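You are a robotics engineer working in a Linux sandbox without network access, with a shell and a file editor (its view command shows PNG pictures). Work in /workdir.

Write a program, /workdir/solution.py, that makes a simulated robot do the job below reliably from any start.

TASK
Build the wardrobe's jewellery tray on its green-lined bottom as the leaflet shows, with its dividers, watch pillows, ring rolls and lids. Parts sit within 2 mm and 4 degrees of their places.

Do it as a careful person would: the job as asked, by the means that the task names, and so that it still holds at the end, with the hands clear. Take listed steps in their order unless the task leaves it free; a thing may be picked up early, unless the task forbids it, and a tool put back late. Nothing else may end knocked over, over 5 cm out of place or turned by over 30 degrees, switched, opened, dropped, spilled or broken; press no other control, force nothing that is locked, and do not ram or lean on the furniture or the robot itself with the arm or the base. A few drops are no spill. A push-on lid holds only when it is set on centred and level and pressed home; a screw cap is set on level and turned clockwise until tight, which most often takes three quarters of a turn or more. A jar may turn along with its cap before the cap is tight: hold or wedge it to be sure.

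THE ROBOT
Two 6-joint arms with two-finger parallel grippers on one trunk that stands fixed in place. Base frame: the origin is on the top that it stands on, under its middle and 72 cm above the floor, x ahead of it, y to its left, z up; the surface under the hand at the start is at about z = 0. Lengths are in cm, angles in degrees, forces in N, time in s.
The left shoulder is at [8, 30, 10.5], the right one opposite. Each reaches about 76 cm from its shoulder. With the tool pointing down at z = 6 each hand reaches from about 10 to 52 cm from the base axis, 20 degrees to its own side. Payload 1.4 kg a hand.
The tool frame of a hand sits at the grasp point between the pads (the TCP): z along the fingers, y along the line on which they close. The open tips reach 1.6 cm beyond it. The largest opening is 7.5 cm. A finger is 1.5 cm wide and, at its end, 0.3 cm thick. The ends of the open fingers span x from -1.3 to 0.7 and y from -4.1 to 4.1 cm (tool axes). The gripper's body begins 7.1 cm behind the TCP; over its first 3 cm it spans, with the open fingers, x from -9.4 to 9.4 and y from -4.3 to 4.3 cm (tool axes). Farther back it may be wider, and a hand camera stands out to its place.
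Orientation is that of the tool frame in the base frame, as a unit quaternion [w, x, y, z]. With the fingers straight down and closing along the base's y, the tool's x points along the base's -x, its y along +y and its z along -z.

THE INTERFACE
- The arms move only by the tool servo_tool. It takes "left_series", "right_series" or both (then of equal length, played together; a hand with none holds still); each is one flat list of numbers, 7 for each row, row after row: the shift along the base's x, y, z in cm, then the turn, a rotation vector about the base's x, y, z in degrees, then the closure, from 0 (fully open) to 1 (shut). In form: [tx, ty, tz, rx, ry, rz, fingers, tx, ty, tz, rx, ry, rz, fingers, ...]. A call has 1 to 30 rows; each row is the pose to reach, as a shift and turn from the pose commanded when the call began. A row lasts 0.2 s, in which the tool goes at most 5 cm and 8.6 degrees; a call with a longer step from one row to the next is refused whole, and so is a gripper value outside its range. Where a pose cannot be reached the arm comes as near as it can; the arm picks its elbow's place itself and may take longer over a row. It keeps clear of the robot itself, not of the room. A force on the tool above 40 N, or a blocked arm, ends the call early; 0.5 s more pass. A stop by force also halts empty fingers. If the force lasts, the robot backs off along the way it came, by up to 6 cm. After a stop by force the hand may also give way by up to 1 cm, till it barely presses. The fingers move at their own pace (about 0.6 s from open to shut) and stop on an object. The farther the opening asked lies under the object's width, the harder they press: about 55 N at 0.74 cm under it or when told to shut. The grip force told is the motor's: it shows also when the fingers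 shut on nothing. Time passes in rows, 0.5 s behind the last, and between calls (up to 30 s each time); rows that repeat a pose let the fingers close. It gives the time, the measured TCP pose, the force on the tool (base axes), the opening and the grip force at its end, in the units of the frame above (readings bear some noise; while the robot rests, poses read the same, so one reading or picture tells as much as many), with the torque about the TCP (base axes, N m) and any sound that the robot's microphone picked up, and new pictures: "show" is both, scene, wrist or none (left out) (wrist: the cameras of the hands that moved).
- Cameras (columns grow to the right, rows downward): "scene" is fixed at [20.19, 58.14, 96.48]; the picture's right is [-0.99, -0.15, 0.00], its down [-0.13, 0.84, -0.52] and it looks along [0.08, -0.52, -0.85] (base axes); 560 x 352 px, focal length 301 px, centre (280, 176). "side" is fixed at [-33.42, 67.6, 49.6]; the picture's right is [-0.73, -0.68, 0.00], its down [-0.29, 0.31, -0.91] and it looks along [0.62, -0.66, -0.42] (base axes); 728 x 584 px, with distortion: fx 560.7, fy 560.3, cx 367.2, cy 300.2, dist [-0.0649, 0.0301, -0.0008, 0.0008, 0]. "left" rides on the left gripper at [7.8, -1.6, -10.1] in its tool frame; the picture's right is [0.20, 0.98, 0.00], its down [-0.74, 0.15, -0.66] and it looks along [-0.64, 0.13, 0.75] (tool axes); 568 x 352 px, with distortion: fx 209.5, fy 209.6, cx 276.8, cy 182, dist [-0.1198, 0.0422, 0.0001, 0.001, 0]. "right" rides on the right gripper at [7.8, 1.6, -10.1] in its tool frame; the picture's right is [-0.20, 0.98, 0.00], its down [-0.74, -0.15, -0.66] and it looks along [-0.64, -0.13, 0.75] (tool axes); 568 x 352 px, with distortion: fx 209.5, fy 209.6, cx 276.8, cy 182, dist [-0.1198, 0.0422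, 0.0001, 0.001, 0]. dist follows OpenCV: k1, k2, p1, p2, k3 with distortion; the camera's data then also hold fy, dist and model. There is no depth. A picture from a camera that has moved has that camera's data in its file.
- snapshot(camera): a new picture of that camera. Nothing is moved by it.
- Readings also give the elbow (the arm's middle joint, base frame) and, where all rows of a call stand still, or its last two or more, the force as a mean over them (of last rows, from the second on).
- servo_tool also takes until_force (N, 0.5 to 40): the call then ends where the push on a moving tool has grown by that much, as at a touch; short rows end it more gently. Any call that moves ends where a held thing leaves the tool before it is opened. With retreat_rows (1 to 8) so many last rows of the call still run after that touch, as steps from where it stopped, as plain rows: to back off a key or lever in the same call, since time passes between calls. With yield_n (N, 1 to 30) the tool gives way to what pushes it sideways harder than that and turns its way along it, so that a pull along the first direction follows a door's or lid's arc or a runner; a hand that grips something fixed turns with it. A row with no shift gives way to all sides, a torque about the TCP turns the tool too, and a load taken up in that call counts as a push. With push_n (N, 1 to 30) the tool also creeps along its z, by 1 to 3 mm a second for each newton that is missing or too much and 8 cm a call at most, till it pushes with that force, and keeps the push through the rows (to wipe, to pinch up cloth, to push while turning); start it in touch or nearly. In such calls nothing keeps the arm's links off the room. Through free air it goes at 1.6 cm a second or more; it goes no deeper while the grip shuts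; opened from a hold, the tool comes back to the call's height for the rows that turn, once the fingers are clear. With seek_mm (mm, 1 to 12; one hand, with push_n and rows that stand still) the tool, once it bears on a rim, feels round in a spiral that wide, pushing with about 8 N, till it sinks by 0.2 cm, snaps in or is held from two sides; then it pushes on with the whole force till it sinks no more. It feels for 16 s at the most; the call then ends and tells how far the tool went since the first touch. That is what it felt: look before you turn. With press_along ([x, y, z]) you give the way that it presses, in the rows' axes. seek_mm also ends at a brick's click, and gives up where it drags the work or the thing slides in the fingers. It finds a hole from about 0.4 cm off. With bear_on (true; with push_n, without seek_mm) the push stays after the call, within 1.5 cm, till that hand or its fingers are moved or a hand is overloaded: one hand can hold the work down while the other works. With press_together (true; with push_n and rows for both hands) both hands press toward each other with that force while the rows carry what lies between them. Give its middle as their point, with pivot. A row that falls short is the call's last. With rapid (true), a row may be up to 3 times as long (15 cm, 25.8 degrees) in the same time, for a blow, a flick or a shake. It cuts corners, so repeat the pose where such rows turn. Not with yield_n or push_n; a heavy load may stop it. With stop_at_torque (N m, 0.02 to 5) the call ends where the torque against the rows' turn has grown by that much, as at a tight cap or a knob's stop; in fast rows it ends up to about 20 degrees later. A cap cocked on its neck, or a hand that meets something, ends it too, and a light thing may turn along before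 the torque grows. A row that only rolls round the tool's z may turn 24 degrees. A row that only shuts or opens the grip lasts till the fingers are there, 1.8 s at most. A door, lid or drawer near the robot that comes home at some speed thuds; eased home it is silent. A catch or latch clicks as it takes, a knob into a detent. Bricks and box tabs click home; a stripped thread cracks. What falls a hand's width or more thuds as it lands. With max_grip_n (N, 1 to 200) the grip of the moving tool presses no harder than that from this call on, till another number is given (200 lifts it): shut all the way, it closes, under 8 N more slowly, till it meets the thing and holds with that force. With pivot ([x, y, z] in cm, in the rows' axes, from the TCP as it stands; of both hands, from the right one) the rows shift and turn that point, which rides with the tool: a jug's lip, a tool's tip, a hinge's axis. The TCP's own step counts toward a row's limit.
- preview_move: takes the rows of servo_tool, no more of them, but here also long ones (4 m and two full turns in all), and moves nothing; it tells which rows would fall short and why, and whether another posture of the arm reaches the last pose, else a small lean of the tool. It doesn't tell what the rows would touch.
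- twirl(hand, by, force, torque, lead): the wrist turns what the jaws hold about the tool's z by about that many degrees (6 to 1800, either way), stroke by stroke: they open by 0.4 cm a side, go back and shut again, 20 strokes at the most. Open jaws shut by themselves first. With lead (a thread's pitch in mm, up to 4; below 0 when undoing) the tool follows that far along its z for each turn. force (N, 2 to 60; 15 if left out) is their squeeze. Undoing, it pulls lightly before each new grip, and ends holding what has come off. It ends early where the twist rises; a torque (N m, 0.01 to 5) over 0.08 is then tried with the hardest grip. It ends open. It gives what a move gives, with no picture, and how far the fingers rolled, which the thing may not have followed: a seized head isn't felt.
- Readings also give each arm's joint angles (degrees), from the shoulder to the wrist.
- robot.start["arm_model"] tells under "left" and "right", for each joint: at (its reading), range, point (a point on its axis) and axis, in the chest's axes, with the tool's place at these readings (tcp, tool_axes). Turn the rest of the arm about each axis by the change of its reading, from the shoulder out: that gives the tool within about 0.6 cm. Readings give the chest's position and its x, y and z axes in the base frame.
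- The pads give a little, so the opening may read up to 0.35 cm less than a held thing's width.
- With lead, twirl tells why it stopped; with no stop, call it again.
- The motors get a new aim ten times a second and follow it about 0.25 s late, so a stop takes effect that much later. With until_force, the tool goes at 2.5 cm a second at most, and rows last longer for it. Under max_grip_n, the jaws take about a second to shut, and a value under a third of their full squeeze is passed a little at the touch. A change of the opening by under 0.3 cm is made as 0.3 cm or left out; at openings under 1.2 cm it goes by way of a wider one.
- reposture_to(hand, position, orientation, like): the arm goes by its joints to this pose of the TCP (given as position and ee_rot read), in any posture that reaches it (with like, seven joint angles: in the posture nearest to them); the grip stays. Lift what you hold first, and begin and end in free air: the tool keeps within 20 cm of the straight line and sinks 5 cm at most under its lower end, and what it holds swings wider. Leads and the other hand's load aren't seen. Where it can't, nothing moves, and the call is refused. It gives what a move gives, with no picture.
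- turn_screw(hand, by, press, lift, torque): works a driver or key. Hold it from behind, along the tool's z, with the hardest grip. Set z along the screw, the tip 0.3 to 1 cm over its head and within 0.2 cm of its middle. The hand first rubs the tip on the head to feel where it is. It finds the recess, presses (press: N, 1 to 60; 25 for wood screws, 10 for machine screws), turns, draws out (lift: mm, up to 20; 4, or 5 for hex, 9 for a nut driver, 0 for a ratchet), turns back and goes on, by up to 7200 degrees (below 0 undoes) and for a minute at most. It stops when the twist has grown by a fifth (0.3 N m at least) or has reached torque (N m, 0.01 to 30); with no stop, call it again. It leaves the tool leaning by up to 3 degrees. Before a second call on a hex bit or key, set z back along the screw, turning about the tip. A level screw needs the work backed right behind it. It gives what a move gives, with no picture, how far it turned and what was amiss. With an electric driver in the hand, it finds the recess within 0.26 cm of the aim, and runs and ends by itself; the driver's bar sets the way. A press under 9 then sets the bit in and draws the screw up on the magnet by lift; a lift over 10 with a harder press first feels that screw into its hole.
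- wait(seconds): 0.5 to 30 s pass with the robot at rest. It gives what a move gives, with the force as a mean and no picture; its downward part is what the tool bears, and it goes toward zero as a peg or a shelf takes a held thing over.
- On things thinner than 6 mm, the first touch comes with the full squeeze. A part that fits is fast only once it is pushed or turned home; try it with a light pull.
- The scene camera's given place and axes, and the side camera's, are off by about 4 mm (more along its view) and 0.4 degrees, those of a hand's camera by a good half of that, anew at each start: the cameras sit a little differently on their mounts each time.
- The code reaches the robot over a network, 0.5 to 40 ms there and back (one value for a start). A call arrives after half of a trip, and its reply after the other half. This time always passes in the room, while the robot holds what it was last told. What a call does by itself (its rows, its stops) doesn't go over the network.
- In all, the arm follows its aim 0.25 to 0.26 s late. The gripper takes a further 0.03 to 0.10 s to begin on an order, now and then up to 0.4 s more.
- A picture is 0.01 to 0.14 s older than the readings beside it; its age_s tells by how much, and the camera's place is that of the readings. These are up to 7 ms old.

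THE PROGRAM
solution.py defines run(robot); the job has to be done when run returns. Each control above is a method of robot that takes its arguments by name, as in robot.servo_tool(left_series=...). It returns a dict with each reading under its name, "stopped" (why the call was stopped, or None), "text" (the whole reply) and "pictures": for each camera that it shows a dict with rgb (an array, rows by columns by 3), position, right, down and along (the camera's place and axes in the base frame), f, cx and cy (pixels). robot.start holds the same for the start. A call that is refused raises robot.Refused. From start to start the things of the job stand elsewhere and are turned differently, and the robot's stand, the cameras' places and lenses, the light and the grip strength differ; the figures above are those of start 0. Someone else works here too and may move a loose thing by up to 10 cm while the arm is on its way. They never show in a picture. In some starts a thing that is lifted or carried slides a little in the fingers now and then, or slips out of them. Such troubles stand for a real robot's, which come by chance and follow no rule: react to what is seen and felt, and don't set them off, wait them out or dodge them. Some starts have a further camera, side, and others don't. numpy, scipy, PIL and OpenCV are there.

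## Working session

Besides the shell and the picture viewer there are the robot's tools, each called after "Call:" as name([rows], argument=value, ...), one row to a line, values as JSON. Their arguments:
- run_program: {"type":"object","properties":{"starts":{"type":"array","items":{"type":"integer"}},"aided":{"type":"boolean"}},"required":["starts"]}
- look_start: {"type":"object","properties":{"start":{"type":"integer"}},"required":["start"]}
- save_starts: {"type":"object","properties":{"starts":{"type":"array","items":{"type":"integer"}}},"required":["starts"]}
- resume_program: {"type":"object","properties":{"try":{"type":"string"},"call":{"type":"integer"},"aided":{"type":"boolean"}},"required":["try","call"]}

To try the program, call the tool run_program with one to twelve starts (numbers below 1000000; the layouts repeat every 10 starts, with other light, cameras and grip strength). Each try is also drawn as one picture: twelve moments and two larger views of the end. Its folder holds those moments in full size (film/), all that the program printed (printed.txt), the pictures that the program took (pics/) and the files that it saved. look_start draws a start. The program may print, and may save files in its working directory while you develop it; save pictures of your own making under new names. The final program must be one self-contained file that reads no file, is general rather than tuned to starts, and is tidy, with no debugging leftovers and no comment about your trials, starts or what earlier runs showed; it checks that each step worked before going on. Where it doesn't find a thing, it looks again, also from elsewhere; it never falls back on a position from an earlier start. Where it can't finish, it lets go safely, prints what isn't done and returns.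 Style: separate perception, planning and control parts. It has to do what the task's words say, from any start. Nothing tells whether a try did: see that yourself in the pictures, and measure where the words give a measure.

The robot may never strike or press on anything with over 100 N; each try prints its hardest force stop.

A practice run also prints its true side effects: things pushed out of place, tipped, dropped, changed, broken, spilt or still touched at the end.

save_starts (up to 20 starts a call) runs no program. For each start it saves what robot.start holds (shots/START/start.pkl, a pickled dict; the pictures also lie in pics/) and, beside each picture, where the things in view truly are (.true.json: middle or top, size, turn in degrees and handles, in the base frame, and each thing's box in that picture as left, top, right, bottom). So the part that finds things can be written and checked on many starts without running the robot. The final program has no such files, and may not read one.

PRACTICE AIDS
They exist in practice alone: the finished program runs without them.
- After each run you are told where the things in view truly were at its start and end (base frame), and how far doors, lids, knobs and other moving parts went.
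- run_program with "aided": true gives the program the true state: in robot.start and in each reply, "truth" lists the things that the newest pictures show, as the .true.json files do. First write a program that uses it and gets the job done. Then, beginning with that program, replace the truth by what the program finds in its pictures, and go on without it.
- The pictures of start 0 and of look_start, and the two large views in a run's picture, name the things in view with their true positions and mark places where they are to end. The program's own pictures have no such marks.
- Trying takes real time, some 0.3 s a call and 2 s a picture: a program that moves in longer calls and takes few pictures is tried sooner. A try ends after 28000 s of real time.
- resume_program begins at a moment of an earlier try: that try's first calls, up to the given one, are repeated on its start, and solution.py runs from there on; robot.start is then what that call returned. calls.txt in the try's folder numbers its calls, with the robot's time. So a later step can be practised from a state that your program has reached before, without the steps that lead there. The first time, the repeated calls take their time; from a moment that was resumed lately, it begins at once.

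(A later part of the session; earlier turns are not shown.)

```bash
cd /workdir && cat src/35_tracker.py; cat dev/hooks.py dev/lg.sh
```

```text
# ======================================================================================
# Perception: tracking the things, the hands and the cameras in one Kalman filter
# ======================================================================================

class Frame:
    """A pose that is estimated relative to its parent's."""

    def __init__(self, tracker, value, spread, parent=None):
        self.value, self.parent = value, parent
        self.slot = tracker.enrol(self, spread)

    def moved(self, value, step):
        return nudge(value, step)

    @property
    def pose(self):
        return self.parent.pose @ self.value if self.parent else self.value

    def jacobian(self, size):
        """The frame's twist about the base origin for a change of each state."""
        J = self.parent.jacobian(size) if self.parent else np.zeros((6, size))
        axes = self.parent.pose[:3, :3] if self.parent else np.eye(3)
        J[:, self.slot] += screws(axes, self.pose[:3, 3])
        return J


class Body(Frame):
    """A thing in the room."""

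    def __init__(self, tracker, kind):
        super().__init__(tracker, np.eye(4), np.zeros(6))
        self.kind, self.shape = kind, SHAPES[kind]
        self.known, self.place = False, None
        self.evidence = np.zeros(4)     # for each way round that a board may be

    @property
    def middle(self):
        return apply(self.pose, self.shape.middle)

    @property
    def is_held(self):
        return isinstance(self.parent, Hand)


class Hand(Frame):
    """Where a tool truly is: the motors' readings, corrected by errors that are estimated."""
    BASE, OFFSET, SAG, PLAY = slice(0, 6), slice(6, 12), slice(12, 15), slice(15, 21)
    PLAY_SPREAD = np.array([.13, .07, .07, .08, .1, .12])

    def __init__(self, tracker, start, side):
        spread = np.r_[1, 1, .4, .8, .8, .8, [2] * 6, [.6] * 3, self.PLAY_SPREAD]
        super().__init__(tracker, np.zeros(len(spread)), spread)
        self.side, self.chain = side, Chain(start, side)
        self.joints = self.chain.inverse(read_pose(start, side))
        self.opening = start[side + '_gripper_width']

    def moved(self, value, step):
        return value + step

    def levers(self, q):
        """How far the hand's weight is out from each pitch joint, in arm lengths."""
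        links = self.chain.links(q * (0, 1, 1, 1, 1, 1))
        weight = links[5][..., X, 3] + 3 * links[5][..., X, Z]
        return np.stack([weight - link[..., X, 3] for link in links[1:4]], -1) / 30

    def bend(self, q):
        """How far the joints lie from their readings, but for their play."""
        return self.value[self.OFFSET] + (self.value[self.SAG] * self.levers(q)) @ np.eye(6)[1:4]

    def stand(self):
        """How the whole arm is displaced."""
        return nudge(pose(self.chain.base), self.value[self.BASE]) @ pose(-self.chain.base)

    def true_joints(self):
        return self.joints + self.bend(self.joints) + self.value[self.PLAY]

    @property
    def pose(self):
        return self.stand() @ self.chain.forward(self.true_joints())

    def readings_for(self, poses):
        """The joint readings at which the tool truly has these poses."""
        q = self.chain.inverse(inv(self.stand()) @ poses)
        return q - self.bend(q - self.value[self.OFFSET])

    def pose_at(self, q):
        """The true tool pose at joint readings."""
        return self.stand() @ self.chain.forward(q + self.bend(q))

    def balls_at(self, q):
        return apply(self.stand(), self.chain.balls(q + self.bend(q)))

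    def jacobian(self, size):
        links = self.stand() @ np.array(self.chain.links(self.true_joints())[:6])
        axes = links[range(6), :3, (Z, Y, Y, Y, X, Z)] * np.array([-1, 1, 1, 1, -1, -1])[:, None]
        joints = np.c_[np.radians(np.cross(links[:, :3, 3], axes)), axes].T
        J = np.zeros((6, size))
        J[:, self.slot] = np.c_[screws(np.eye(3), links[0, :3, 3]), joints,
                                joints[:, 1:4] * self.levers(self.joints), joints]
        return J


class Support(namedtuple('Support', 'expected share expected_along share_along')):
    """How many edge points of a body a view should show and the share that it does; and the
    same for those points that tell where it is along its length."""

    @property
    def poor(self):
        return self.share < .35 or self.expected_along > 8 and self.share_along < .2

    @property
    def good(self):
        return self.share > .7 and (self.expected_along < 8 or self.share_along > .45)


def support_of(edges, index, axis):
    worth = edges.worth * (edges.owner == index)
    along = worth * ((edges.slopes @ axis) ** 2 > .3 * (edges.slopes ** 2).sum(1))
    return Support(*[v for w in (worth, along) for v in (w.sum(), w @ edges.met / (w.sum() + 1e-9))])


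def pooled(supports):
    counts, shares = np.array(supports).reshape(-1, 2, 2).T
    return Support(*np.c_[counts.sum(1), (counts * shares).sum(1) / (counts.sum(1) + 1e-9)].ravel())


def best_shift(scores, start, basis, rng):
    """The mix of the basis' columns, each with a unit prior, that moves edge points from
    their start offsets onto the best scores. Narrows down a cloud of random mixes."""
    rows, middle = np.arange(len(scores))[:, None], scores.shape[1] // 2
    cloud = 1.4 * rng.normal(size=(basis.shape[1], 1500))
    sizes = norm(basis, axis=0) / np.sqrt(len(scores)) + 1e-6
    for blur in np.geomspace(max(1, .3 * norm(sizes)), .8, 4):
        width = int(6 * blur)
        bell = np.exp(-.5 * (np.arange(-width, width + 1) / (2 * blur)) ** 2)
        smooth = ndimage.grey_dilation(np.log(scores + 1e-3), structure=np.log(bell)[None])
        where = np.rint(middle + 2 * (start[:, None] + basis @ cloud)).astype(int)
        merit = np.exp(smooth)[rows, np.clip(where, 0, 2 * middle)].sum(0) \
            / np.sqrt(len(scores)) - .15 * (cloud ** 2).sum(0)
        elite = cloud[:, np.argsort(-merit)[:30]]
        spread = np.minimum(.6, .7 * blur / sizes)[:, None]
        cloud = np.c_[elite, np.tile(elite, 20) + spread * rng.normal(size=(len(elite), 600))]
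    return elite[:, 0]


class Tracker:
    """Fits the models of all things to the edges in each new picture."""

    def __init__(self, start):
        self.covariance, self.frames = np.zeros((0, 0)), []
        self.stock = [Body(self, kind) for kind in SHAPES for _ in range(1 + (kind in PLACES))]
        self.hands = {side: Hand(self, start, side) for side in SIDES}
        self.cameras, self.lenses, self.whites = {}, {}, {}
        for name, picture in start['pictures'].items():
            if name in SIDES:
                mount = inv(read_pose(start, name)) @ camera_pose(picture)
                self.cameras[name] = Frame(self, mount, [.2] * 3 + [.25] * 3, self.hands[name])
                lens = self.lenses[name] = View(picture, [])
                lens.pose = np.eye(4)
                lens.hide(alone(gripper_shape(name, FULL_OPENING), inv(mount)))
            else:
                self.cameras[name] = Frame(self, camera_pose(picture), [.5] * 3 + [.35] * 3)

    @property
    def size(self):
        return len(self.covariance)

    @property
    def bodies(self):
        """The things whose places are known."""
        return [body for body in self.stock if body.known and getattr(body.parent, 'known', True)]

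    @property
    def resting(self):
        return [body for body in self.bodies if not body.is_held]

    def all(self, kind):
        return [body for body in self.bodies if body.kind == kind]

    @property
    def tray(self):
        return next(body for body in self.stock if body.kind == BOTTOM)

    def whole(self, kind):
        """The shape of a kind of thing; the tray's with the parts that are in it."""
        parts = [body for body in self.stock if body.parent is self.tray and kind == BOTTOM]
        more = [Solid(apply(part.value, solid.cloud), solid.material)
                for part in parts for solid in part.shape.solids]
        return Shape(SHAPES[kind].solids + more) if more else SHAPES[kind]

    def held_by(self, side):
        return next((body for body in self.bodies if body.parent is self.hands[side]), None)

    def lost(self, *kinds):
        return [body for body in self.stock if body.kind in kinds and not body.known]

    def enrol(self, frame, spread):
        slot = slice(self.size, self.size + len(spread))
        self.frames.append(frame)
        self.covariance = np.pad(self.covariance, (0, len(spread)))
        self.loosen(slot, spread)
        return slot

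    def loosen(self, slot, spread):
        """Adds doubt to some states."""
        self.covariance[slot, slot] += np.diag(np.square(spread, dtype=float))

    def forget(self, slot, spread):
        """Drops all that was known of some states."""
        self.covariance[slot, :] = self.covariance[:, slot] = 0
        self.loosen(slot, spread)

    def put(self, body, value, spread, parent=None):
        """Starts anew from a guess at a body's pose."""
        body.value, body.parent, body.known, body.evidence = value, parent, True, np.zeros(4)
        self.forget(body.slot, spread)

    def lose(self, body):
        """Takes a body as gone from where it was."""
        body.value, body.parent, body.place, body.known = body.pose, None, None, False

    def attach(self, body, parent, spread):
        """Lets a body move with another frame from now on, or with none."""
        old, T = body.jacobian(self.size), body.pose
        body.parent, body.value = parent, inv(parent.pose) @ T if parent else T
        carried = body.jacobian(self.size)
        own = carried[:, body.slot].copy()
        carried[:, body.slot] = 0
        change = np.eye(self.size)
        change[body.slot] = np.linalg.solve(own, old - carried)
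        self.covariance = change @ self.covariance @ change.T
        self.loosen(body.slot, spread)

    def seat_of(self, body):
        """The seat in which a resting body lies, or None."""
        if self.tray.known and body.kind in PLACES:
            return seat_of(body.kind, inv(self.tray.pose) @ body.pose)
        return None

    def note_places(self):
        """Takes the parts that lie in a seat as belonging to the tray, and no others."""
        for body in self.resting:
            if self.tray.known and body.kind in PLACES:
                body.place = self.seat_of(body)
                self.attach(body, None if body.place is None else self.tray, np.zeros(6))

    def unsettle(self, body, amount):
        """Adds the doubt that a thing has moved: where it rests, or along the pads that hold it."""
        if body.is_held:
            swing = np.r_[np.radians(np.cross((0, 1, 0), body.value[:3, 3])), 0, 1, 0]
            ways = np.c_[np.eye(6)[:, (X, Z)] * (2, 1), 6 * swing]
            self.covariance[body.slot, body.slot] += amount ** 2 * ways @ ways.T
        else:
            level = (1, 1, 1, 5, 5, 5) if body.parent else (1, 1, .05, .7, .7, 6)
            self.loosen(body.slot, amount * np.array(level))

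    def follow(self, reply, loaded=False):
        """Takes in the readings after a move."""
        self.assume({side: (hand.chain.inverse(read_pose(reply, side)), reply[side + '_gripper_width'])
                     for side, hand in self.hands.items()}, loaded)

    def stance(self):
        return {side: (hand.joints, hand.opening) for side, hand in self.hands.items()}

    def assume(self, stance, loaded=False):
        """Sets the joints and openings of both hands; each move adds doubt."""
        for side, hand in self.hands.items():
            travel = np.abs(stance[side][0] - hand.joints).max()
            hand.joints, hand.opening = stance[side]
            if travel > .1:
                offset, play = (slice(hand.slot.start + part.start, hand.slot.start + part.stop)
                                for part in (hand.OFFSET, hand.PLAY))
                self.loosen(offset, np.full(6, .012 * np.sqrt(travel)))
                self.forget(play, hand.PLAY_SPREAD * (2.5 if loaded else 1))
                hand.value[hand.PLAY] = 0

    def relative_rows(self, body, other, points, directions):
        """How points of a body move along directions against another frame, for each state."""
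        J = body.jacobian(self.size) - (other.jacobian(self.size) if other else 0)
        return np.c_[directions, np.radians(np.cross(points, directions))] @ J

    def constrain(self, body, other, points, axis, level, spread):
        """Takes in that points of a body lie at a level on an axis of another frame."""
        frame = other.pose if other else np.eye(4)
        points = apply(body.pose, points)
        J = self.relative_rows(body, other, points, np.tile(frame[:3, axis], (len(points), 1)))
        error = apply(inv(frame), points)[:, axis] - level
        gain = self.covariance @ J.T @ inv(J @ self.covariance @ J.T + spread ** 2 * np.eye(len(J)))
        self.set_state(self.state(), -gain @ error)
        self.covariance -= gain @ J @ self.covariance

    def state(self):
        return [frame.value for frame in self.frames]

    def set_state(self, state, step):
        for frame, value in zip(self.frames, state):
            frame.value = frame.moved(value, step[frame.slot])

    def scene(self, camera, bodies):
        """Some bodies, then the robot as it stands."""
        things, balls = [(body.shape, body.pose) for body in bodies], []
        for side, hand in self.hands.items():
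            things.append((gripper_shape(side, hand.opening), hand.pose))
            arm = np.c_[hand.balls_at(hand.joints), BALL_RADII]
            balls.append(arm[LINK_BALLS[:, 0] < 3] if side == camera else arm)
        return Scene(things, np.vstack(balls + [MAST_BALLS]))

    def view(self, camera, picture):
        view = View(picture, self.whites.setdefault(camera, []))
        view.camera, view.pose, view.stance = camera, self.cameras[camera].pose, self.stance()
        self.mask(view)
        return view

    def mask(self, view):
        """Marks what the robot and its loads hide in a view."""
        view.robot = self.scene(view.camera, [body for body in self.bodies if body.is_held])
        view.hide(view.robot)

    def linearise(self, view):
        """The edges to expect in a view, and how each state would move them, in pixels."""
        camera = self.cameras[view.camera]
        view.pose = camera.pose
        edges = expected_edges(view, self.scene(view.camera, self.bodies), len(self.bodies))
        if edges is None:
            return None, None
        edges.slopes, J = view.slopes(edges), np.zeros((len(edges.uv), self.size))
        for index, body in enumerate(self.bodies):
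            if (own := edges.owner == index).any():
                J[own] = self.relative_rows(body, camera, edges.point[own], edges.slopes[own])
        return edges, J

    def search(self, view):
        """A first step for a view: the camera and then each doubtful body is tried in many
        poses, and takes the one that meets the most edges."""
        step, rng = np.zeros(self.size), np.random.default_rng(0)
        edges, J = self.linearise(view)
        if edges is None:
            return step
        doubt = np.sqrt(np.maximum(((J @ self.covariance) * J).sum(1), 0))
        reach = int(np.clip(3 * np.percentile(doubt, 98), 3, 40))
        scores = edge_scores(view, edges, reach)[0].astype(np.float32)
        camera = self.cameras[view.camera]
        frames = [camera.parent] * bool(camera.parent) + [camera]
        groups = [(np.r_[tuple(f.slot for f in frames)], edges.worth > .5)]
        groups += [(np.r_[body.slot], (edges.worth > .5) & (edges.owner == index))
                   for index, body in enumerate(self.bodies)]
        for states, rows in groups:
            values, vectors = np.linalg.eigh(self.covariance[np.ix_(states, states)])
            root = vectors * np.sqrt(np.maximum(values, 0))
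            if rows.sum() < 6:
                continue
            u, sizes, v = np.linalg.svd(J[rows][:, states] @ root, full_matrices=False)
            if norm(sizes) / np.sqrt(rows.sum()) > 1:
                best = best_shift(scores[rows], J[rows] @ step, (u * sizes)[:, :6], rng)
                step[states] += root @ v[:6].T @ best
        return step

    def observe(self, view):
        """Fits everything to a view. Tells for each body how many edge points should show
        and what share of them does."""
        for body in self.bodies:
            self.loosen(body.slot, [.004] * 3 + [.02] * 3)
        state, prior, step = self.state(), self.covariance, self.search(view)
        support = {body: Support(0, 0, 0, 0) for body in self.bodies}
        for reach in (4, 2.5, 2):
            self.set_state(state, step)
            edges, J = self.linearise(view)
            if edges is None:
                self.set_state(state, 0 * step)
                return support
            scores, exact = edge_scores(view, edges, reach)
            best = np.arange(len(J)), (scores * np.exp(-.8 * (exact / reach) ** 2)).argmax(1)
            trust, target = scores[best], exact[best] + J @ step
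            believed = np.array([reach > 2 or s.share > .35 for s in support.values()])[edges.owner]
            weight = trust * edges.worth * believed / (1 if view.camera in SIDES else 6)
            for tolerance in np.geomspace(.7 * reach, .7, 4):
                weighted = J.T * (weight / (1 + ((J @ step - target) / tolerance) ** 2) ** 2)
                gain = np.linalg.solve(np.eye(self.size) + prior @ (weighted @ J), prior)
                step = gain @ (weighted @ target)
            edges.met = np.minimum(1, 2 * trust) * np.exp(-.5 * (J @ step - target) ** 2)
            support = {body: support_of(edges, index, body.pose[:3, X])
                       for index, body in enumerate(self.bodies)}
        self.set_state(state, step)
        self.covariance = (gain + gain.T) / 2
        for body, seen in support.items():
            if body.parent is None and body.kind != BOTTOM and seen.expected > 5:
                self.loosen(body.slot, max(0, .75 - seen.share) * np.array([.6, .6, 0, 0, 0, 3]))
        view.pose, view.edges = self.cameras[view.camera].pose, edges
        return support

    def refit(self, view, body, amounts):
        """Fits everything to a view, granting that one body has moved by ever greater amounts
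        for as long as it fits badly. Keeps the least amount that fits about as well as any."""
        state, prior, fits = self.state(), self.covariance, []
        for amount in amounts:
            self.set_state(state, np.zeros(self.size))
            self.covariance = prior.copy()
            self.unsettle(body, amount)
            support = self.observe(view)
            fits.append((support[body].share - .08 * len(fits), self.state(), self.covariance, support))
            if support[body].good:
                break
        _, state, self.covariance, support = max(fits, key=lambda fit: fit[0])
        self.set_state(state, np.zeros(self.size))
        view.pose = self.cameras[view.camera].pose
        return support

    def review(self, views):
        """Fits everything to earlier views, those that show the most first. Tells for each body
        how all of them together support it."""
        now, kept = self.stance(), self.covariance.copy()

        def worth(view):
            self.assume(view.stance)
            edges = self.linearise(view)[0]
            return view.camera not in SIDES, 0 if edges is None else edges.worth.sum()

        order, supports = sorted(views, key=worth, reverse=True), []
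        self.covariance = kept
        for view in order:
            self.assume(view.stance)
            supports.append(self.observe(view))
            self.mask(view)
        self.assume(now)
        return {body: pooled([support[body] for support in supports]) for body in self.bodies}

# ---- development hooks
import pickle, time, os, sys, traceback
np.set_printoptions(linewidth=200,precision=2,suppress=True)
DEV=SimpleNamespace(calls=0,t=0,log=open('log.txt','w',buffering=1),views=0,t0=time.time(),truth=None,rec=[],last=None,builder=None)
def note(*a):
    print('[%d|%d|%.0f]'%(DEV.calls,DEV.views,DEV.t),*[(' '.join('%.2f'%v for v in x.ravel()) if isinstance(x,np.ndarray) else '%.2f'%x if isinstance(x,float) else x) for x in a],file=DEV.log)
class Spy:
    def __init__(s,r): s.r=r; s.start=r.start; s.Refused=r.Refused
    def __getattr__(s,n):
        f=getattr(s.r,n)
        def g(**k):
            DEV.calls+=1; rep=f(**k); DEV.t=rep.get('t',DEV.t)
            if 't' in rep and 'left_position' in rep: DEV.last=rep
            if rep.get('truth'): DEV.truth=rep['truth']
            if rep.get('stopped') or any(w in rep['text'] for w in ('out of reach','thud','sound','heard')): note('REPLY',rep.get('stopped'),'|',*[l[:160] for l in rep['text'].split('\n') if any(w in l for w in ('out of reach','thud','sound','heard'))])
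            return rep
        return g
def wrap(cls,name,before=None,after=None):
    f=getattr(cls,name)
    def g(s,*a,**k):
        if before: before(s,*a,**k)
        r=f(s,*a,**k)
        if after: after(s,r,*a,**k)
        return r
    setattr(cls,name,g)
def truth_error(b):
    c=[(norm(np.array(t['centre'])-b.middle),t) for t in DEV.truth or [] if NAMES.get(t['name'])==b.kind]
    if not c: return '-'
    d,t=min(c,key=lambda x:x[0]); return 'T(%.1f %.1f %.1f tilt %s)'%(*(np.array(t['centre'])-b.middle),t['tilt'])
def viewed(tr,view,camera,picture):
    DEV.views+=1; view.number=DEV.views; view.raw=camera,picture,view.stance
wrap(Tracker,'view',after=viewed)
def save_view(view):
    os.makedirs('v',exist_ok=True); im=np.ascontiguousarray(draw(view,1.5)[...,::-1])
    cv2.putText(im,'%d c%d %s'%(view.number,DEV.calls,view.camera),(30,20),0,.6,(0,255,255),2); cv2.imwrite('v/%03d.jpg'%view.number,im,[1,80])
def observed(tr,sup,view):
    DEV.rec.append(sup); save_view(view)
wrap(Tracker,'observe',after=observed)
def refitting(tr,view,body,amounts): DEV.rec=[]; DEV.was=body.value
def refitted(tr,sup,view,body,amounts):
    d=difference(body.value,DEV.was)
    note('  view',view.camera,short(body.kind),'H' if body.is_held else '',*['%d/%.2f,%d/%.2f'%s[body] for s in DEV.rec],'moved %.2f %.1f'%(norm(d[:3]),norm(d[3:])),truth_error(body),'|',*['%s%.1f'%(short(b.kind),s.share) for b,s in sup.items() if s.expected>12 and b is not body and s.share<.6])
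wrap(Tracker,'refit',refitting,refitted)
class P(pickle.Pickler):
    def persistent_id(s,o):
        if isinstance(o,Spy): return 'robot'
        if isinstance(o,Shape): return next((k for k,v in SHAPES.items() if v is o),None)
        if isinstance(o,type) and globals().get(o.__name__) is o and o.__module__==Tracker.__module__: return 'class:'+o.__name__
class U(pickle.Unpickler):
    def persistent_load(s,k): return DEV.robot if k=='robot' else globals()[k[6:]] if k.startswith('class:') else SHAPES[k]
def dump(name,thing):
    os.makedirs('cp',exist_ok=True)
    with open('cp/%s.pkl'%name,'wb') as f: P(f).dump(thing)
def checkpoint(b):
    dump('%04d'%DEV.calls,(b,DEV.calls,DEV.views)); note('CHECKPOINT %.0fs'%(time.time()-DEV.t0))
def restore(path):
    b,DEV.calls,DEV.views=U(open(path,'rb')).load(); return b
def show_truth(b):
    tray=b.tracker.tray
    for t in DEV.truth or []:
        c=np.array(t['centre']); k=NAMES.get(t['name'])
        if k in KIT and norm(c-tray.middle)<16: note('   true',k,apply(inv(tray.pose),c),'yaw %.1f'%((t['yaw']-heading(tray.pose)+45)%90-45),'tilt',t['tilt'])
def stock(tr): return ['%s%s(%.0f,%.0f,%.1f)%s'%('' if b.known else 'LOST:',short(b.kind),*b.middle,'' if is_upright(b.pose) else '~') for b in tr.stock if b.place is None]
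wrap(Builder,'step',checkpoint)
wrap(Builder,'recover',lambda s:(checkpoint(s),note('RECOVER')),lambda s,r:note('FOUND',*stock(s.tracker)))
wrap(Scout,'survey',after=lambda s,r:note('FOUND',*stock(s.tracker)))
wrap(Builder,'take',lambda s,side,body,g:note('TAKE',body.kind,side,body.middle,g.use,'tilt %d'%np.degrees(np.arccos(-(body.pose@g.pose)[2,2])),'at',g.pose[:3,3]))
wrap(Builder,'stand',lambda s,arm,spot:note('STAND',spot[:3,3],heading(spot)))
wrap(Builder,'hand_over',lambda s,arm,offer,g:note('PASS',offer[:3,3],g.use))
wrap(Builder,'pull_tray',lambda s:note('PULL',s.tracker.tray.middle),lambda s,r:note('PULLED',s.tracker.tray.middle,heading(s.tracker.tray.pose)))
wrap(Arm,'close_on',after=lambda s,r,b,g:note('  gripped',s.hand.opening))
for _n in ('start_near_end','start_far_end','push_home'): wrap(BoardFitting,_n,after=lambda s,r,k,_n=_n:note(' ',_n,k,s.depths(),'ok' if r else 'AGAIN'))
wrap(BlockFitting,'lower',after=lambda s,r,k:note('  lower',k,s.height(),'ok' if r else 'AGAIN'))
wrap(Fitting,'finish',lambda s:note('  RELEASE',s.body.kind,difference(inv(s.tracker.tray.pose)@s.body.pose,s.seat)))
def placed(s,r,arm,seat):
    note('PLACED',*['%s %.2f %s;'%(short(b.kind),norm(difference(b.value,b.place if b.place is not None else seat)[:3]),seat_error(b)) for b in s.tracker.bodies if b.parent is s.tracker.tray][-14:])
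def seat_error(b):
    """true error of the part nearest to b, in the true tray frame"""
    tr=[t for t in DEV.truth or [] if NAMES.get(t['name'])==BOTTOM]; c=[(norm(np.array(t['centre'])-b.middle),i,t) for i,t in enumerate(DEV.truth or []) if NAMES.get(t['name'])==b.kind]
    if not tr or not c: return '?'
    t=min(c)[2]; T=flat(*tr[0]['centre'][:2],tr[0]['centre'][2]-.9,tr[0]['yaw']); p=apply(inv(T),t['centre'])
    e=min((p-apply(P,b.shape.middle) for P in PLACES[b.kind]),key=norm)
    return 'ok' if norm(e)<.22 and t['tilt']<3 else 'E(%.1f %.1f %.1f tilt %s)'%(*e,t['tilt'])
wrap(Builder,'inspect',after=lambda s,r,arm,body:placed(s,r,arm,body.value))
wrap(Builder,'press',lambda s,b:note('PRESS',b.kind),lambda s,r,b:placed(s,r,None,b.value))
wrap(Arm,'ease_to',after=lambda s,r,T,*a,**k:note('  press',(inv(s.tracker.tray.pose)@s.hand.pose)[2,3]-FINGERTIP) if s.opening==0 and not s.load and k.get('touching') else 0)
wrap(Trouble,'__init__',lambda s,*a:note('TROUBLE',*a))
def guarded(cls,name):
    f=getattr(cls,name)
    def g(s,*a):
        try: return f(s,*a)
        except Trouble: raise
        except Exception: note('CRASH',traceback.format_exc()[-1200:]); raise
    setattr(cls,name,g)
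guarded(Builder,'step'); guarded(Builder,'recover')
wrap(Finder,'sift',lambda s,views,least:dump('search%04d_%d'%(DEV.calls,len(views)),(s,[v.raw for v in views],DEV.truth)) if not os.path.exists('cp/search%04d_%d.pkl'%(DEV.calls,len(views))) else 0,lambda s,r,views,least:note('  sift',len(views),*['%s%s%.2f/%d'%('' if b.known else 'LOST:',short(b.kind),b.support.share,b.support.expected) for b in s.tracker.stock if hasattr(b,'support') and (not b.known or b.support.share<.7 and b.support.expected>5)]))
def led(s,r,poses,touching=True):
    if VERBOSE: note('    lead',len(poses),'T' if touching else '','dq',s.hand.joints-s.posture(),'q',*s.hand.joints.round().astype(int),'F',*np.round(DEV.last[s.side+'_wrist_force']).astype(int),'w',s.hand.opening)
wrap(Arm,'lead',after=led)
#!/bin/bash
# lg.sh run from to : log lines between two call numbers, without lead lines
awk -F'[][|]' -v a=$2 -v b=$3 '$2>=a && $2<=b' /workdir/runs/$1*/log.txt | grep -vE "${4:-lead|CHECKPOINT}" | sed 's/^\[\([0-9]*\)|\([0-9]*\)|[0-9]*\] */\1|\2 /; s/ tilt / t/; s/ view left / L /; s/ view right / R /' | cut -c1-${5:-200}
```

```bash
cd /workdir && cat src/55_route.py; cat src/50_planner.py
```

```text
# ======================================================================================
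# Planning: how a part gets to its place
# ======================================================================================

# A way to hold a part: the tool's pose in the part's frame, the part's width there, the
# opening on the way in, how far back the tips clear the part, its use and how unwelcome it is.
Grasp = namedtuple('Grasp', 'pose width opening depth use cost')
FIT, STAND, PASS = 'fit', 'stand', 'pass'       # the most that can be done with a part so held

# What to do next with a held part: FIT it in a seat, STAND it at a pose on the table, or PASS
# it at a pose in the air to the other hand, which takes it with a grasp.
Step = namedtuple('Step', 'action pose grasp', defaults=[None])

# Where a board is held to be fitted: so that the hand's camera sees the end that goes in first.
FITTING_OFFSETS = {LONG_WALL: (6.4, 8.5), SHORT_WALL: (1.6, 4), LONG_DIVIDER: (6.2, 8.5),
                   SHORT_DIVIDER: (1.3, 0, 5.6)}

# How far above its place a part first meets the tray, and how far above it is let go.
ENTRY = {LONG_WALL: .9, SHORT_WALL: 4.5, LONG_DIVIDER: 4.5, SHORT_DIVIDER: 4.5,
         ROLL: 3.6, PILLOW: 4.5, LID: 1.3}
RELEASE = {ROLL: 2.2, PILLOW: 1.9}


def face_grasps(kind, face, width, bite, use, offsets, yaws=(0, 180), leans=(0,)):
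    """Grasps whose tips reach so far past a face, which is a pose with its z outward. The
    offsets along the face come with their costs."""
    grasps, hand = [], LINK_BALLS[LINK_BALLS[:, 0] == 6]
    opening = min(width + (2 if kind in CUSHIONS else 2.4), FULL_OPENING)
    for yaw, (offset, cost), lean, tilt in itertools.product(
            yaws, offsets, leans, (0, -10, 10, -20, 20, -30, 30, -40)):
        T = face @ turn(Z, yaw) @ shift(offset, 0, -bite) @ turn(X, lean) \
            @ shift(z=FINGERTIP * (bite > 1)) @ turn(Y, tilt) @ shift(z=FINGERTIP * (bite <= 1)) \
            @ turn(X, 180)
        if (SHAPES[kind].distance(apply(T, hand[:, 1:4])) > hand[:, 4] + .4).all():
            grasps.append(Grasp(T, width, opening, bite + .9, use,
                                cost + abs(tilt) / 12 + abs(lean) / 3 + .3 * (yaw % 90 > 0)))
    return grasps


@cache
def top_grasps(kind, use):
    """Grasps from above, to fit a part or to stand it elsewhere."""
    length, width, height = SHAPES[kind].size
    top, leans = shift(z=height), (0,) if use == FIT else (0, -8, 8, -16, 16)
    if kind == LID:
        return face_grasps(kind, top, 1.2, 1.4, use, [(0, 0)], range(0, 360, 30), leans)
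    if kind in CUSHIONS:
        return face_grasps(kind, top, width, 1.7 if kind == ROLL else 1.95, use, [(0, 0)], leans=leans)
    offsets = [(x, .8 * i) for i, x in enumerate(FITTING_OFFSETS[kind])] if use == FIT else \
        [(x, abs(x) / 6) for x in (0, 1.5, -1.5, 6.2, -6.2, 10.5, -10.5) if abs(x) < length / 2 - 2]
    return face_grasps(kind, top, width, 2.05, use, offsets, leans=leans)


@cache
def tumbled_grasps(kind):
    """Grasps on a part that lies on its side or on its top."""
    length, width, height = SHAPES[kind].size
    offsets = [(x, abs(abs(x) - 4.5) / 6) for x in (0, 2, -2, 4.5, -4.5, 8, -8) if abs(x) < length / 2 - 1]
    grasps = face_grasps(kind, turn(X, 180), width, .95 if kind == LID else 2, PASS, offsets)
    for angle in (90, -90) * (kind != LID):
        side = shift(z=height / 2) @ turn(X, angle) @ shift(z=width / 2)
        grasps += face_grasps(kind, side, height, min(width - .12, 1.9), PASS, offsets)
    return grasps


def squared(grasp):
    """A grasp as it is once the pads have turned the part square to themselves."""
    closing = grasp.pose[:3, Y]
    axis = np.eye(3)[np.abs(closing).argmax()] * np.sign(closing[np.abs(closing).argmax()])
    return grasp._replace(pose=nudge(grasp.pose, np.r_[0, 0, 0, np.degrees(np.cross(closing, axis))]))


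def visits(T, grasp):
    """The tool's poses in taking a part from poses T: on it, drawn back, and lifting it."""
    tool = T @ grasp.pose
    return np.stack([tool, tool @ shift(z=-grasp.depth), shift(z=2.2) @ tool], -3)


class Route:
    """Plans how parts of one kind get to some places in the tray."""

    def __init__(self, planner, bare_table, kind, places, least=LIMIT_MARGIN + .5):
        self.planner, self.tracker, self.bare_table = planner, planner.tracker, bare_table
        self.kind, self.shape, self.least = kind, SHAPES[kind], least
        self.seats = seats(kind, places)

    def fittings(self, side, grasps):
        """Yields (grasp, seat) for the grasps with which an arm can fill a place, each costed for
        that too, the best first."""
        heights, done = (RELEASE.get(self.kind, 0), ENTRY[self.kind] + 1.3), set()
        parts = np.array([[self.tracker.tray.pose @ shift(z=h) @ seat for h in heights]
                          for seat in self.seats])
        dips = turn(Y, (0, -5 * (self.kind in BOARDS)))
        tools = np.concatenate([parts @ grasp.pose @ dips for grasp in grasps])
        costs = np.repeat([grasp.cost for grasp in grasps], len(parts))
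        for cost, i, q in self.planner.ranked(side, tools, costs, self.least):
            grasp, seat = divmod(i, len(parts))
            if grasp not in done and (self.planner.gaps(side, q, grasps[grasp].width + .8)
                                      > (.8, -.4 if self.kind in CUSHIONS else .1, 0, 1)).all():
                done.add(grasp)
                yield grasps[grasp]._replace(cost=cost), self.seats[seat]

    def is_open(self):
        """Whether an arm reaches one of the places."""
        return any(next(self.fittings(side, top_grasps(self.kind, FIT)), None) for side in SIDES)

    @cached_property
    def fitting(self):
        return {side: [grasp for grasp, _ in self.fittings(side, top_grasps(self.kind, FIT))]
                for side in SIDES}

    def picks(self, side, body, T, grasps, room=.3):
        """Yields the grasps, with their costs, by which an arm can take a part from pose T."""
        grasps = [grasp for grasp in grasps if (T @ grasp.pose)[Z, Z] < -.5]
        tools = np.array([visits(T, grasp) for grasp in grasps])
        for cost, i, q in self.planner.ranked(side, tools, np.array([grasp.cost for grasp in grasps])):
            if (self.planner.gaps(side, q, grasps[i].opening, skip=(body,)) > (.8, room, -.6, 1)).all():
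                yield grasps[i]._replace(cost=cost)

    def pick(self, bodies, whim=0):
        """The best (side, part, grasp) to start with, or None. A whim varies the choice."""
        def options(grasps_of, room):
            found = [(grasp.cost + whim * self.planner.rng.random(), side, body, grasp)
                     for body in bodies for side in SIDES for grasp in
                     itertools.islice(self.picks(side, body, body.pose, grasps_of(side, body), room), 5)]
            return [option[1:] for option in sorted(found, key=lambda option: option[0])]

        def any_grasps(_, body):
            grasps = top_grasps(self.kind, STAND) + tumbled_grasps(self.kind)
            in_slot = self.kind in BOARDS and body.pose[Z, 3] > .5
            return [g for g in grasps if not in_slot or abs(g.pose[Z, Y]) < .1 or g.use == PASS]

        for room in (.3, -.1):
            for option in options(lambda side, _: self.fitting[side], room):
                return option
            for side, body, grasp in options(any_grasps, room):
                if self.next_step(side, body, squared(grasp)):
                    return side, body, grasp
        return None

    def next_step(self, side, body, grasp, passes=2):
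        """What brings a part that is held with a grasp nearer to its place, or None."""
        if grasp.use == FIT:
            for _, seat in self.fittings(side, [grasp]):
                return Step(FIT, seat)
        if grasp.use != PASS and (spot := self.spot(side, body, grasp)) is not None:
            return Step(STAND, spot)
        taker = other_side(side)
        for grasps in (self.fitting[taker], top_grasps(self.kind, STAND)) if passes else ():
            for offer, taken in itertools.islice(self.hand_overs(side, body, grasp, grasps), 3):
                if self.next_step(taker, body, taken, passes - 1):
                    return Step(PASS, offer, taken)
        return None

    def free_spots(self, body):
        """Poses on the bare table that are clear of other things, and how clear each is."""
        x, y, yaw = np.random.default_rng(0).uniform((4, -60, -180), (58, 60, 180), (6000, 3)).T
        spots = turn(Z, yaw)
        spots[:, :2, 3] = np.c_[x, y]
        outline = apply_each(spots, self.shape.skin[self.shape.skin[:, Z] < .01])
        on_table = cell_values(self.bare_table, outline).all(1)
        room = self.planner.distance(outline[on_table] + (0, 0, .4), (body,)).min(1)
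        return spots[on_table][room > 1.5], room[room > 1.5]

    def spot(self, side, body, grasp, anywhere=False):
        """Where an arm can stand a part so that it can be taken again to be fitted, or None."""
        spots, room = self.free_spots(body)
        costs = np.full(len(spots), 0. if anywhere else np.inf)
        for taker in SIDES:
            for other in self.fitting[taker][:24]:
                margin = self.planner.reach(taker, shift(z=3) @ spots @ other.pose)[1]
                costs = np.minimum(costs, np.where(margin > 6, other.cost + 12 / margin.clip(1), np.inf))
        costs += 6 / np.minimum(room, 6) + np.maximum(0, 15 - spots[:, X, 3]) / 4
        spots, costs = spots[np.isfinite(costs)], costs[np.isfinite(costs)]
        for _, i, q in self.planner.ranked(side, visits(spots, grasp), costs)[:40]:
            if (self.planner.gaps(side, q, grasp.opening, skip=(body,)) > (1.2, .8, -.6, 1.5)).all() and (
                    anywhere or any(next(self.picks(taker, body, spots[i], self.fitting[taker], .8), None)
                                    for taker in SIDES)):
                return spots[i]
        return None

    def hand_overs(self, side, body, grasp, grasps):
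        """Yields (pose, grasp) for where an arm can offer a part, and how the other can take it."""
        taker, planner = other_side(side), self.planner
        grasps = [g for g in grasps if abs(g.pose[Z, Y]) < .1 and (
            self.kind == LID or abs(g.pose[X, 3] - grasp.pose[X, 3]) > min(5.5, self.shape.size[X] / 4))]
        offers = np.array([flat(x, y, z, yaw) @ turn(X, roll) @ turn(Y, pitch)
                           for x, y, z, yaw, roll, pitch in np.random.default_rng(0).uniform(
                               (18, -14, 11, -180, -100, -20), (40, 14, 24, 180, 100, 20), (3000, 6))])

        def both_ends(T):
            return np.stack([T, T @ shift(z=-5)], -3)

        given = planner.ranked(side, both_ends(offers @ grasp.pose), 0, 8)[:150] if grasps else []
        options = [(cost + more, i, q, k, q2) for cost, i, q in given for more, k, q2 in planner.ranked(
            taker, both_ends(offers[i] @ np.array([g.pose for g in grasps])),
            np.array([g.cost for g in grasps]), 8)[:8]]
        done = set()
        for _, i, q, k, q2 in sorted(options, key=lambda option: option[0])[:400]:
            giver = np.vstack([np.c_[planner.balls(side, posture, grasp.opening)] for posture in q])
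            arm = apply(inv(offers[i]), self.tracker.hands[taker].balls_at(q2[0]))
            if k not in done and (self.shape.distance(arm) - BALL_RADII).min() > .4 \
                    and planner.gaps(taker, q2, grasps[k].opening, None, (body,), giver).min() > 1.5 \
                    and planner.gaps(side, q, grasp.opening, apply(inv(grasp.pose), self.shape.skin),
                                     (body,)).min() > 3:
                done.add(k)
                yield offers[i], grasps[k]


def plan_pull(planner, table, jobs):
    """How to pull the tray by a fitted wall until the places of some (kind, place) are all well
    within reach: (side, wall, grasp, the shift of the tray), or None."""
    tracker, tray = planner.tracker, planner.tracker.tray
    home, parts = tray.value, [body for body in tracker.bodies if tray in (body, body.parent)]
    for step in sorted(grid(np.arange(-16, 9, 1.5), np.arange(-15, 16, 1.5), (0,)), key=norm)[1:]:
        swept = apply(home, tray.shape.skin) + np.linspace(.2, 1, 5)[:, None, None] * step
        if planner.distance(swept, parts).min() < .8 or not cell_values(table, swept).all():
            continue
        tray.value = pose(step) @ home
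        blocked = next((i for i, (kind, place) in enumerate(jobs)
                        if not Route(planner, None, kind, [place], 9).is_open()), None)
        tray.value = home
        if blocked is not None:
            jobs = [jobs[blocked]] + jobs[:blocked] + jobs[blocked + 1:]
            continue
        options = []
        for wall, side in itertools.product(parts, SIDES):
            grasps = top_grasps(wall.kind, STAND) if wall.kind in (LONG_WALL, SHORT_WALL) else []
            grasps = [g._replace(cost=g.cost + norm(np.cross((wall.pose @ g.pose - home)[:3, 3], step)[Z])
                                 / norm(step)) for g in grasps if abs(g.pose[Z, Y]) < .1
                      and planner.reach(side, pose(1.2 * step) @ wall.pose @ g.pose)[1] > 5]
            picks = Route(planner, None, wall.kind, []).picks(side, wall, wall.pose, grasps)
            options += [(side, wall, grasp, step) for grasp in itertools.islice(picks, 1)]
        if options:
            return min(options, key=lambda option: option[2].cost)
    return None


# ======================================================================================
# Planning: clear postures and paths
# ======================================================================================

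LIMIT_MARGIN = 2.5      # degrees kept from the joint limits
STRAY = np.array([12, 10, 12, 12, 6, 35])       # how far the joints stray on a detour
CRUISING_HEIGHT = 8     # above all things that may have come to lie on the table unseen


def parked(side):
    """Postures in which an arm is turned away from the other, the best first."""
    return RAISED + np.outer((60, 75, 45, 90), np.eye(6)[0]) * (-1 if side == 'left' else 1)


def along_way(stops):
    """Postures, at most two degrees apart, along a way through some stops."""
    return np.vstack([np.linspace(a, b, 2 + int(np.abs(b - a).max() / 2))[1:]
                      for a, b in zip(stops, stops[1:])])


class Planner:
    """Finds postures and paths that are clear, on the tracker's picture of the room."""

    def __init__(self, tracker):
        self.tracker, self.rng = tracker, np.random.default_rng(0)

    def distance(self, points, skip=()):
        """How far points are from the nearest thing that no hand holds."""
        least = np.full(points.shape[:-1], 99.)
        low, high = points.reshape(-1, 3).min(0), points.reshape(-1, 3).max(0)
        for body in self.tracker.resting:
            if body not in skip:
                middle = body.middle
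                if norm(middle - middle.clip(low, high)) < norm(body.shape.size) / 2 + 9:
                    least = np.minimum(least, body.shape.distance(apply(inv(body.pose), points)))
        return least

    def balls(self, side, q, opening, load=None):
        """Centres and radii of all that moves with an arm; load is the points of a held part."""
        hand = self.tracker.hands[side]
        points = finger_points(opening) if load is None else np.vstack([finger_points(opening), load])
        return np.concatenate([hand.balls_at(q), apply_each(hand.pose_at(q), points)], -2), \
            np.r_[BALL_RADII, np.zeros(len(points))]

    def load_of(self, side):
        body = self.tracker.held_by(side)
        return apply(body.value, body.shape.skin) if body else None

    def partner_of(self, side):
        """The balls of the other arm, as it stands."""
        other = self.tracker.hands[other_side(side)]
        return np.c_[self.balls(other.side, other.joints, other.opening, self.load_of(other.side))]

    def gaps(self, side, q, opening, load=None, skip=(), partner=None):
        """For each posture: how far the arm is from things, how far its fingers and load are,
        how high all that is over the table, and how far it is from where the robot would stop
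        it for meeting itself. Unless its balls are given, the other arm is taken as parked."""
        centres, radii = self.balls(side, q, opening, load)
        stand, hand, arm = np.searchsorted(LINK_BALLS[:, 0], (2, 6, 7))
        room = self.distance(centres[:, stand:], skip) - radii[stand:]
        own = norm(centres[:, hand:, None] - centres[:, None, :stand], axis=3) - radii[:stand] - 1
        foot = FOOT.distance(centres[:, hand:] - self.tracker.hands[side].chain.base)
        if partner is None:
            partner = np.c_[self.balls(other_side(side), parked(other_side(side))[0], FULL_OPENING)]
        fixed = np.vstack([MAST_BALLS, partner])
        others = (cdist(centres.reshape(-1, 3), fixed[:, :3]) - fixed[:, 3] - .5).min(1)
        others = others.reshape(len(q), -1)
        others[:, hand:] = np.min([others[:, hand:], own.min(2), foot], 0)
        return np.c_[room[:, :arm - stand].min(1), room[:, arm - stand:].min(1),
                     (centres[..., Z] - radii)[:, stand:].min(1), (others - radii).min(1)]

    def present_gaps(self, side, q):
        return self.gaps(side, q, self.tracker.hands[side].opening, self.load_of(side), (),
                         self.partner_of(side))

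    def reach(self, side, poses):
        """The joint readings for tool poses, and their margins from the limits."""
        hand = self.tracker.hands[side]
        q = hand.readings_for(np.asarray(poses))
        return q, hand.chain.margin(q)

    def first_reached(self, side, poses):
        """The first of some tool poses that an arm reaches, or else the last."""
        return poses[np.r_[self.reach(side, poses)[1][:-1] > LIMIT_MARGIN, True].argmax()]

    def highest(self, side, T, heights):
        """The tool pose raised by the first of these heights that the arm reaches."""
        return self.first_reached(side, [shift(z=height) @ T for height in (*heights, 0)])

    def ranked(self, side, poses, costs, least=LIMIT_MARGIN + .5):
        """Of candidates with some tool poses each: (cost, index, postures) of those that the arm
        reaches, the most comfortable first."""
        if not len(poses):
            return []
        q, margin = self.reach(side, poses)
        margin = margin.min(1)
        costs = costs + 8 / np.maximum(margin, 1) + np.abs(q[:, 0, 4] - 90) / 60 \
            + np.maximum(0, np.abs(q[:, 0, 0]) - 90) / 8
        return [(costs[i], i, q[i]) for i in np.argsort(costs) if margin[i] > least]

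    def detours(self, start, goal):
        """The straight way, and random ways round and above it, the shortest first."""
        ways = [np.array([start, goal])]
        for wildness in np.linspace(.1, 1, 260):
            shares = np.sort(self.rng.uniform(-.1, 1.1, self.rng.integers(1, 4)).clip(0, 1))
            stops = start + np.outer(shares, goal - start)
            stops += self.rng.uniform(0, 1) * (RAISED - stops) * (0, 1, 1, 1, 1, 0)
            stops += wildness * self.rng.normal(size=stops.shape) * STRAY
            ways.append(np.vstack([start, stops, goal]))
        return sorted(ways, key=lambda way: norm(np.diff(way.T).T * (1, 1, 1, .6, .6, .4), axis=1).sum())

    def varied(self, way):
        """A way with some of its stops moved at random, and with more stops if it had few."""
        while len(way) < 6:
            longest = np.abs(np.diff(way, axis=0)).max(1).argmax()
            way = np.insert(way, longest + 1, way[longest:longest + 2].mean(0), 0)
        moved = np.r_[0, self.rng.random(len(way) - 2) < .5, 0]
        return way + np.outer(moved, self.rng.random() * self.rng.normal(size=6) * STRAY)

    def path(self, side, goal):
        """Postures from the present one to the goal: the shortest clear way of many tried. If
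        none is clear, the best of them is varied until it is."""
        hand = self.tracker.hands[side]
        ways = self.detours(hand.joints, goal)
        ends = ways[0][[0, -1]]
        at_ends = self.present_gaps(side, ends)

        def lack(q):
            """By what share postures miss the gaps wanted, which grow away from the ends."""
            away = np.abs(q[:, None] - ends).max(2, keepdims=True)
            wanted = np.minimum((3, 3, CRUISING_HEIGHT, 2.5), (at_ends + away / 12).min(1) - .2)
            missing = ((wanted - self.present_gaps(side, q)) / np.maximum(wanted, .5)).max(1)
            return .8 * missing.max() + .2 * missing.clip(0).mean()

        best, kept, least = [], ways[0], np.inf
        for trial in range(1500):
            way = ways[trial] if trial < len(ways) else self.varied(kept)
            if (hand.chain.margin(way[1:-1]) > LIMIT_MARGIN).all():
                q = along_way(way)
                if lack(q[::4]) + len(q) / 400 < least and (cost := lack(q) + len(q) / 400) < least:
                    best, kept, least = q, way, cost
            if least - len(best) / 400 < .04 + (trial > len(ways)) * trial / 2500:
                return best
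        raise Trouble(f'there is no clear way for the {side} arm')

    def rest(self, side):
        """A posture in which an arm is out of the other's way."""
        q = parked(side)
        return q[np.argmax(np.minimum(self.gaps(side, q, FULL_OPENING).min(1), 4))]

    def viewpoint(self, side, target, radius, lowest, unlike=()):
        """A posture, with the fingers above a height, from which a hand's camera sees the
        surroundings of a point closely and steeply, and not from where it has before."""
        hand, lens = self.tracker.hands[side], self.tracker.lenses[side]
        azimuth = np.degrees(np.arctan2(*(target - hand.chain.base)[1::-1])).clip(-100, 100)
        q = self.rng.uniform((-45 - azimuth, -45, 40, 55, 30, -112),
                             (45 - azimuth, 50, 135, 84, 150, 112), (5000, 6))
        tools = hand.pose_at(q)
        fine = (tools[:, Z, 3] > lowest) & (hand.chain.margin(q) > LIMIT_MARGIN) & (np.abs(q[:, 0]) < 95)
        q, cameras = q[fine], tools[fine] @ self.tracker.cameras[side].value
        points = target + radius * grid(*[np.linspace(-1, 1, 4)] * 2, (0,))
        rays = cameras[:, None, :3, 3] - points
        merit = (lens.shows(apply_each(inv(cameras), points)) * rays[..., Z] ** 2
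                 / norm(rays, axis=2) ** 3).mean(1)
        for place in unlike:
            merit *= np.minimum(1, norm(cameras[:, :3, 3] - place, axis=1) / 20)
        q = q[np.argsort(-merit / (1 + np.abs(q - hand.joints).sum(1) / 2000))[:60]]
        return q[np.argmax(np.minimum(self.present_gaps(side, q).min(1), 4))]
```

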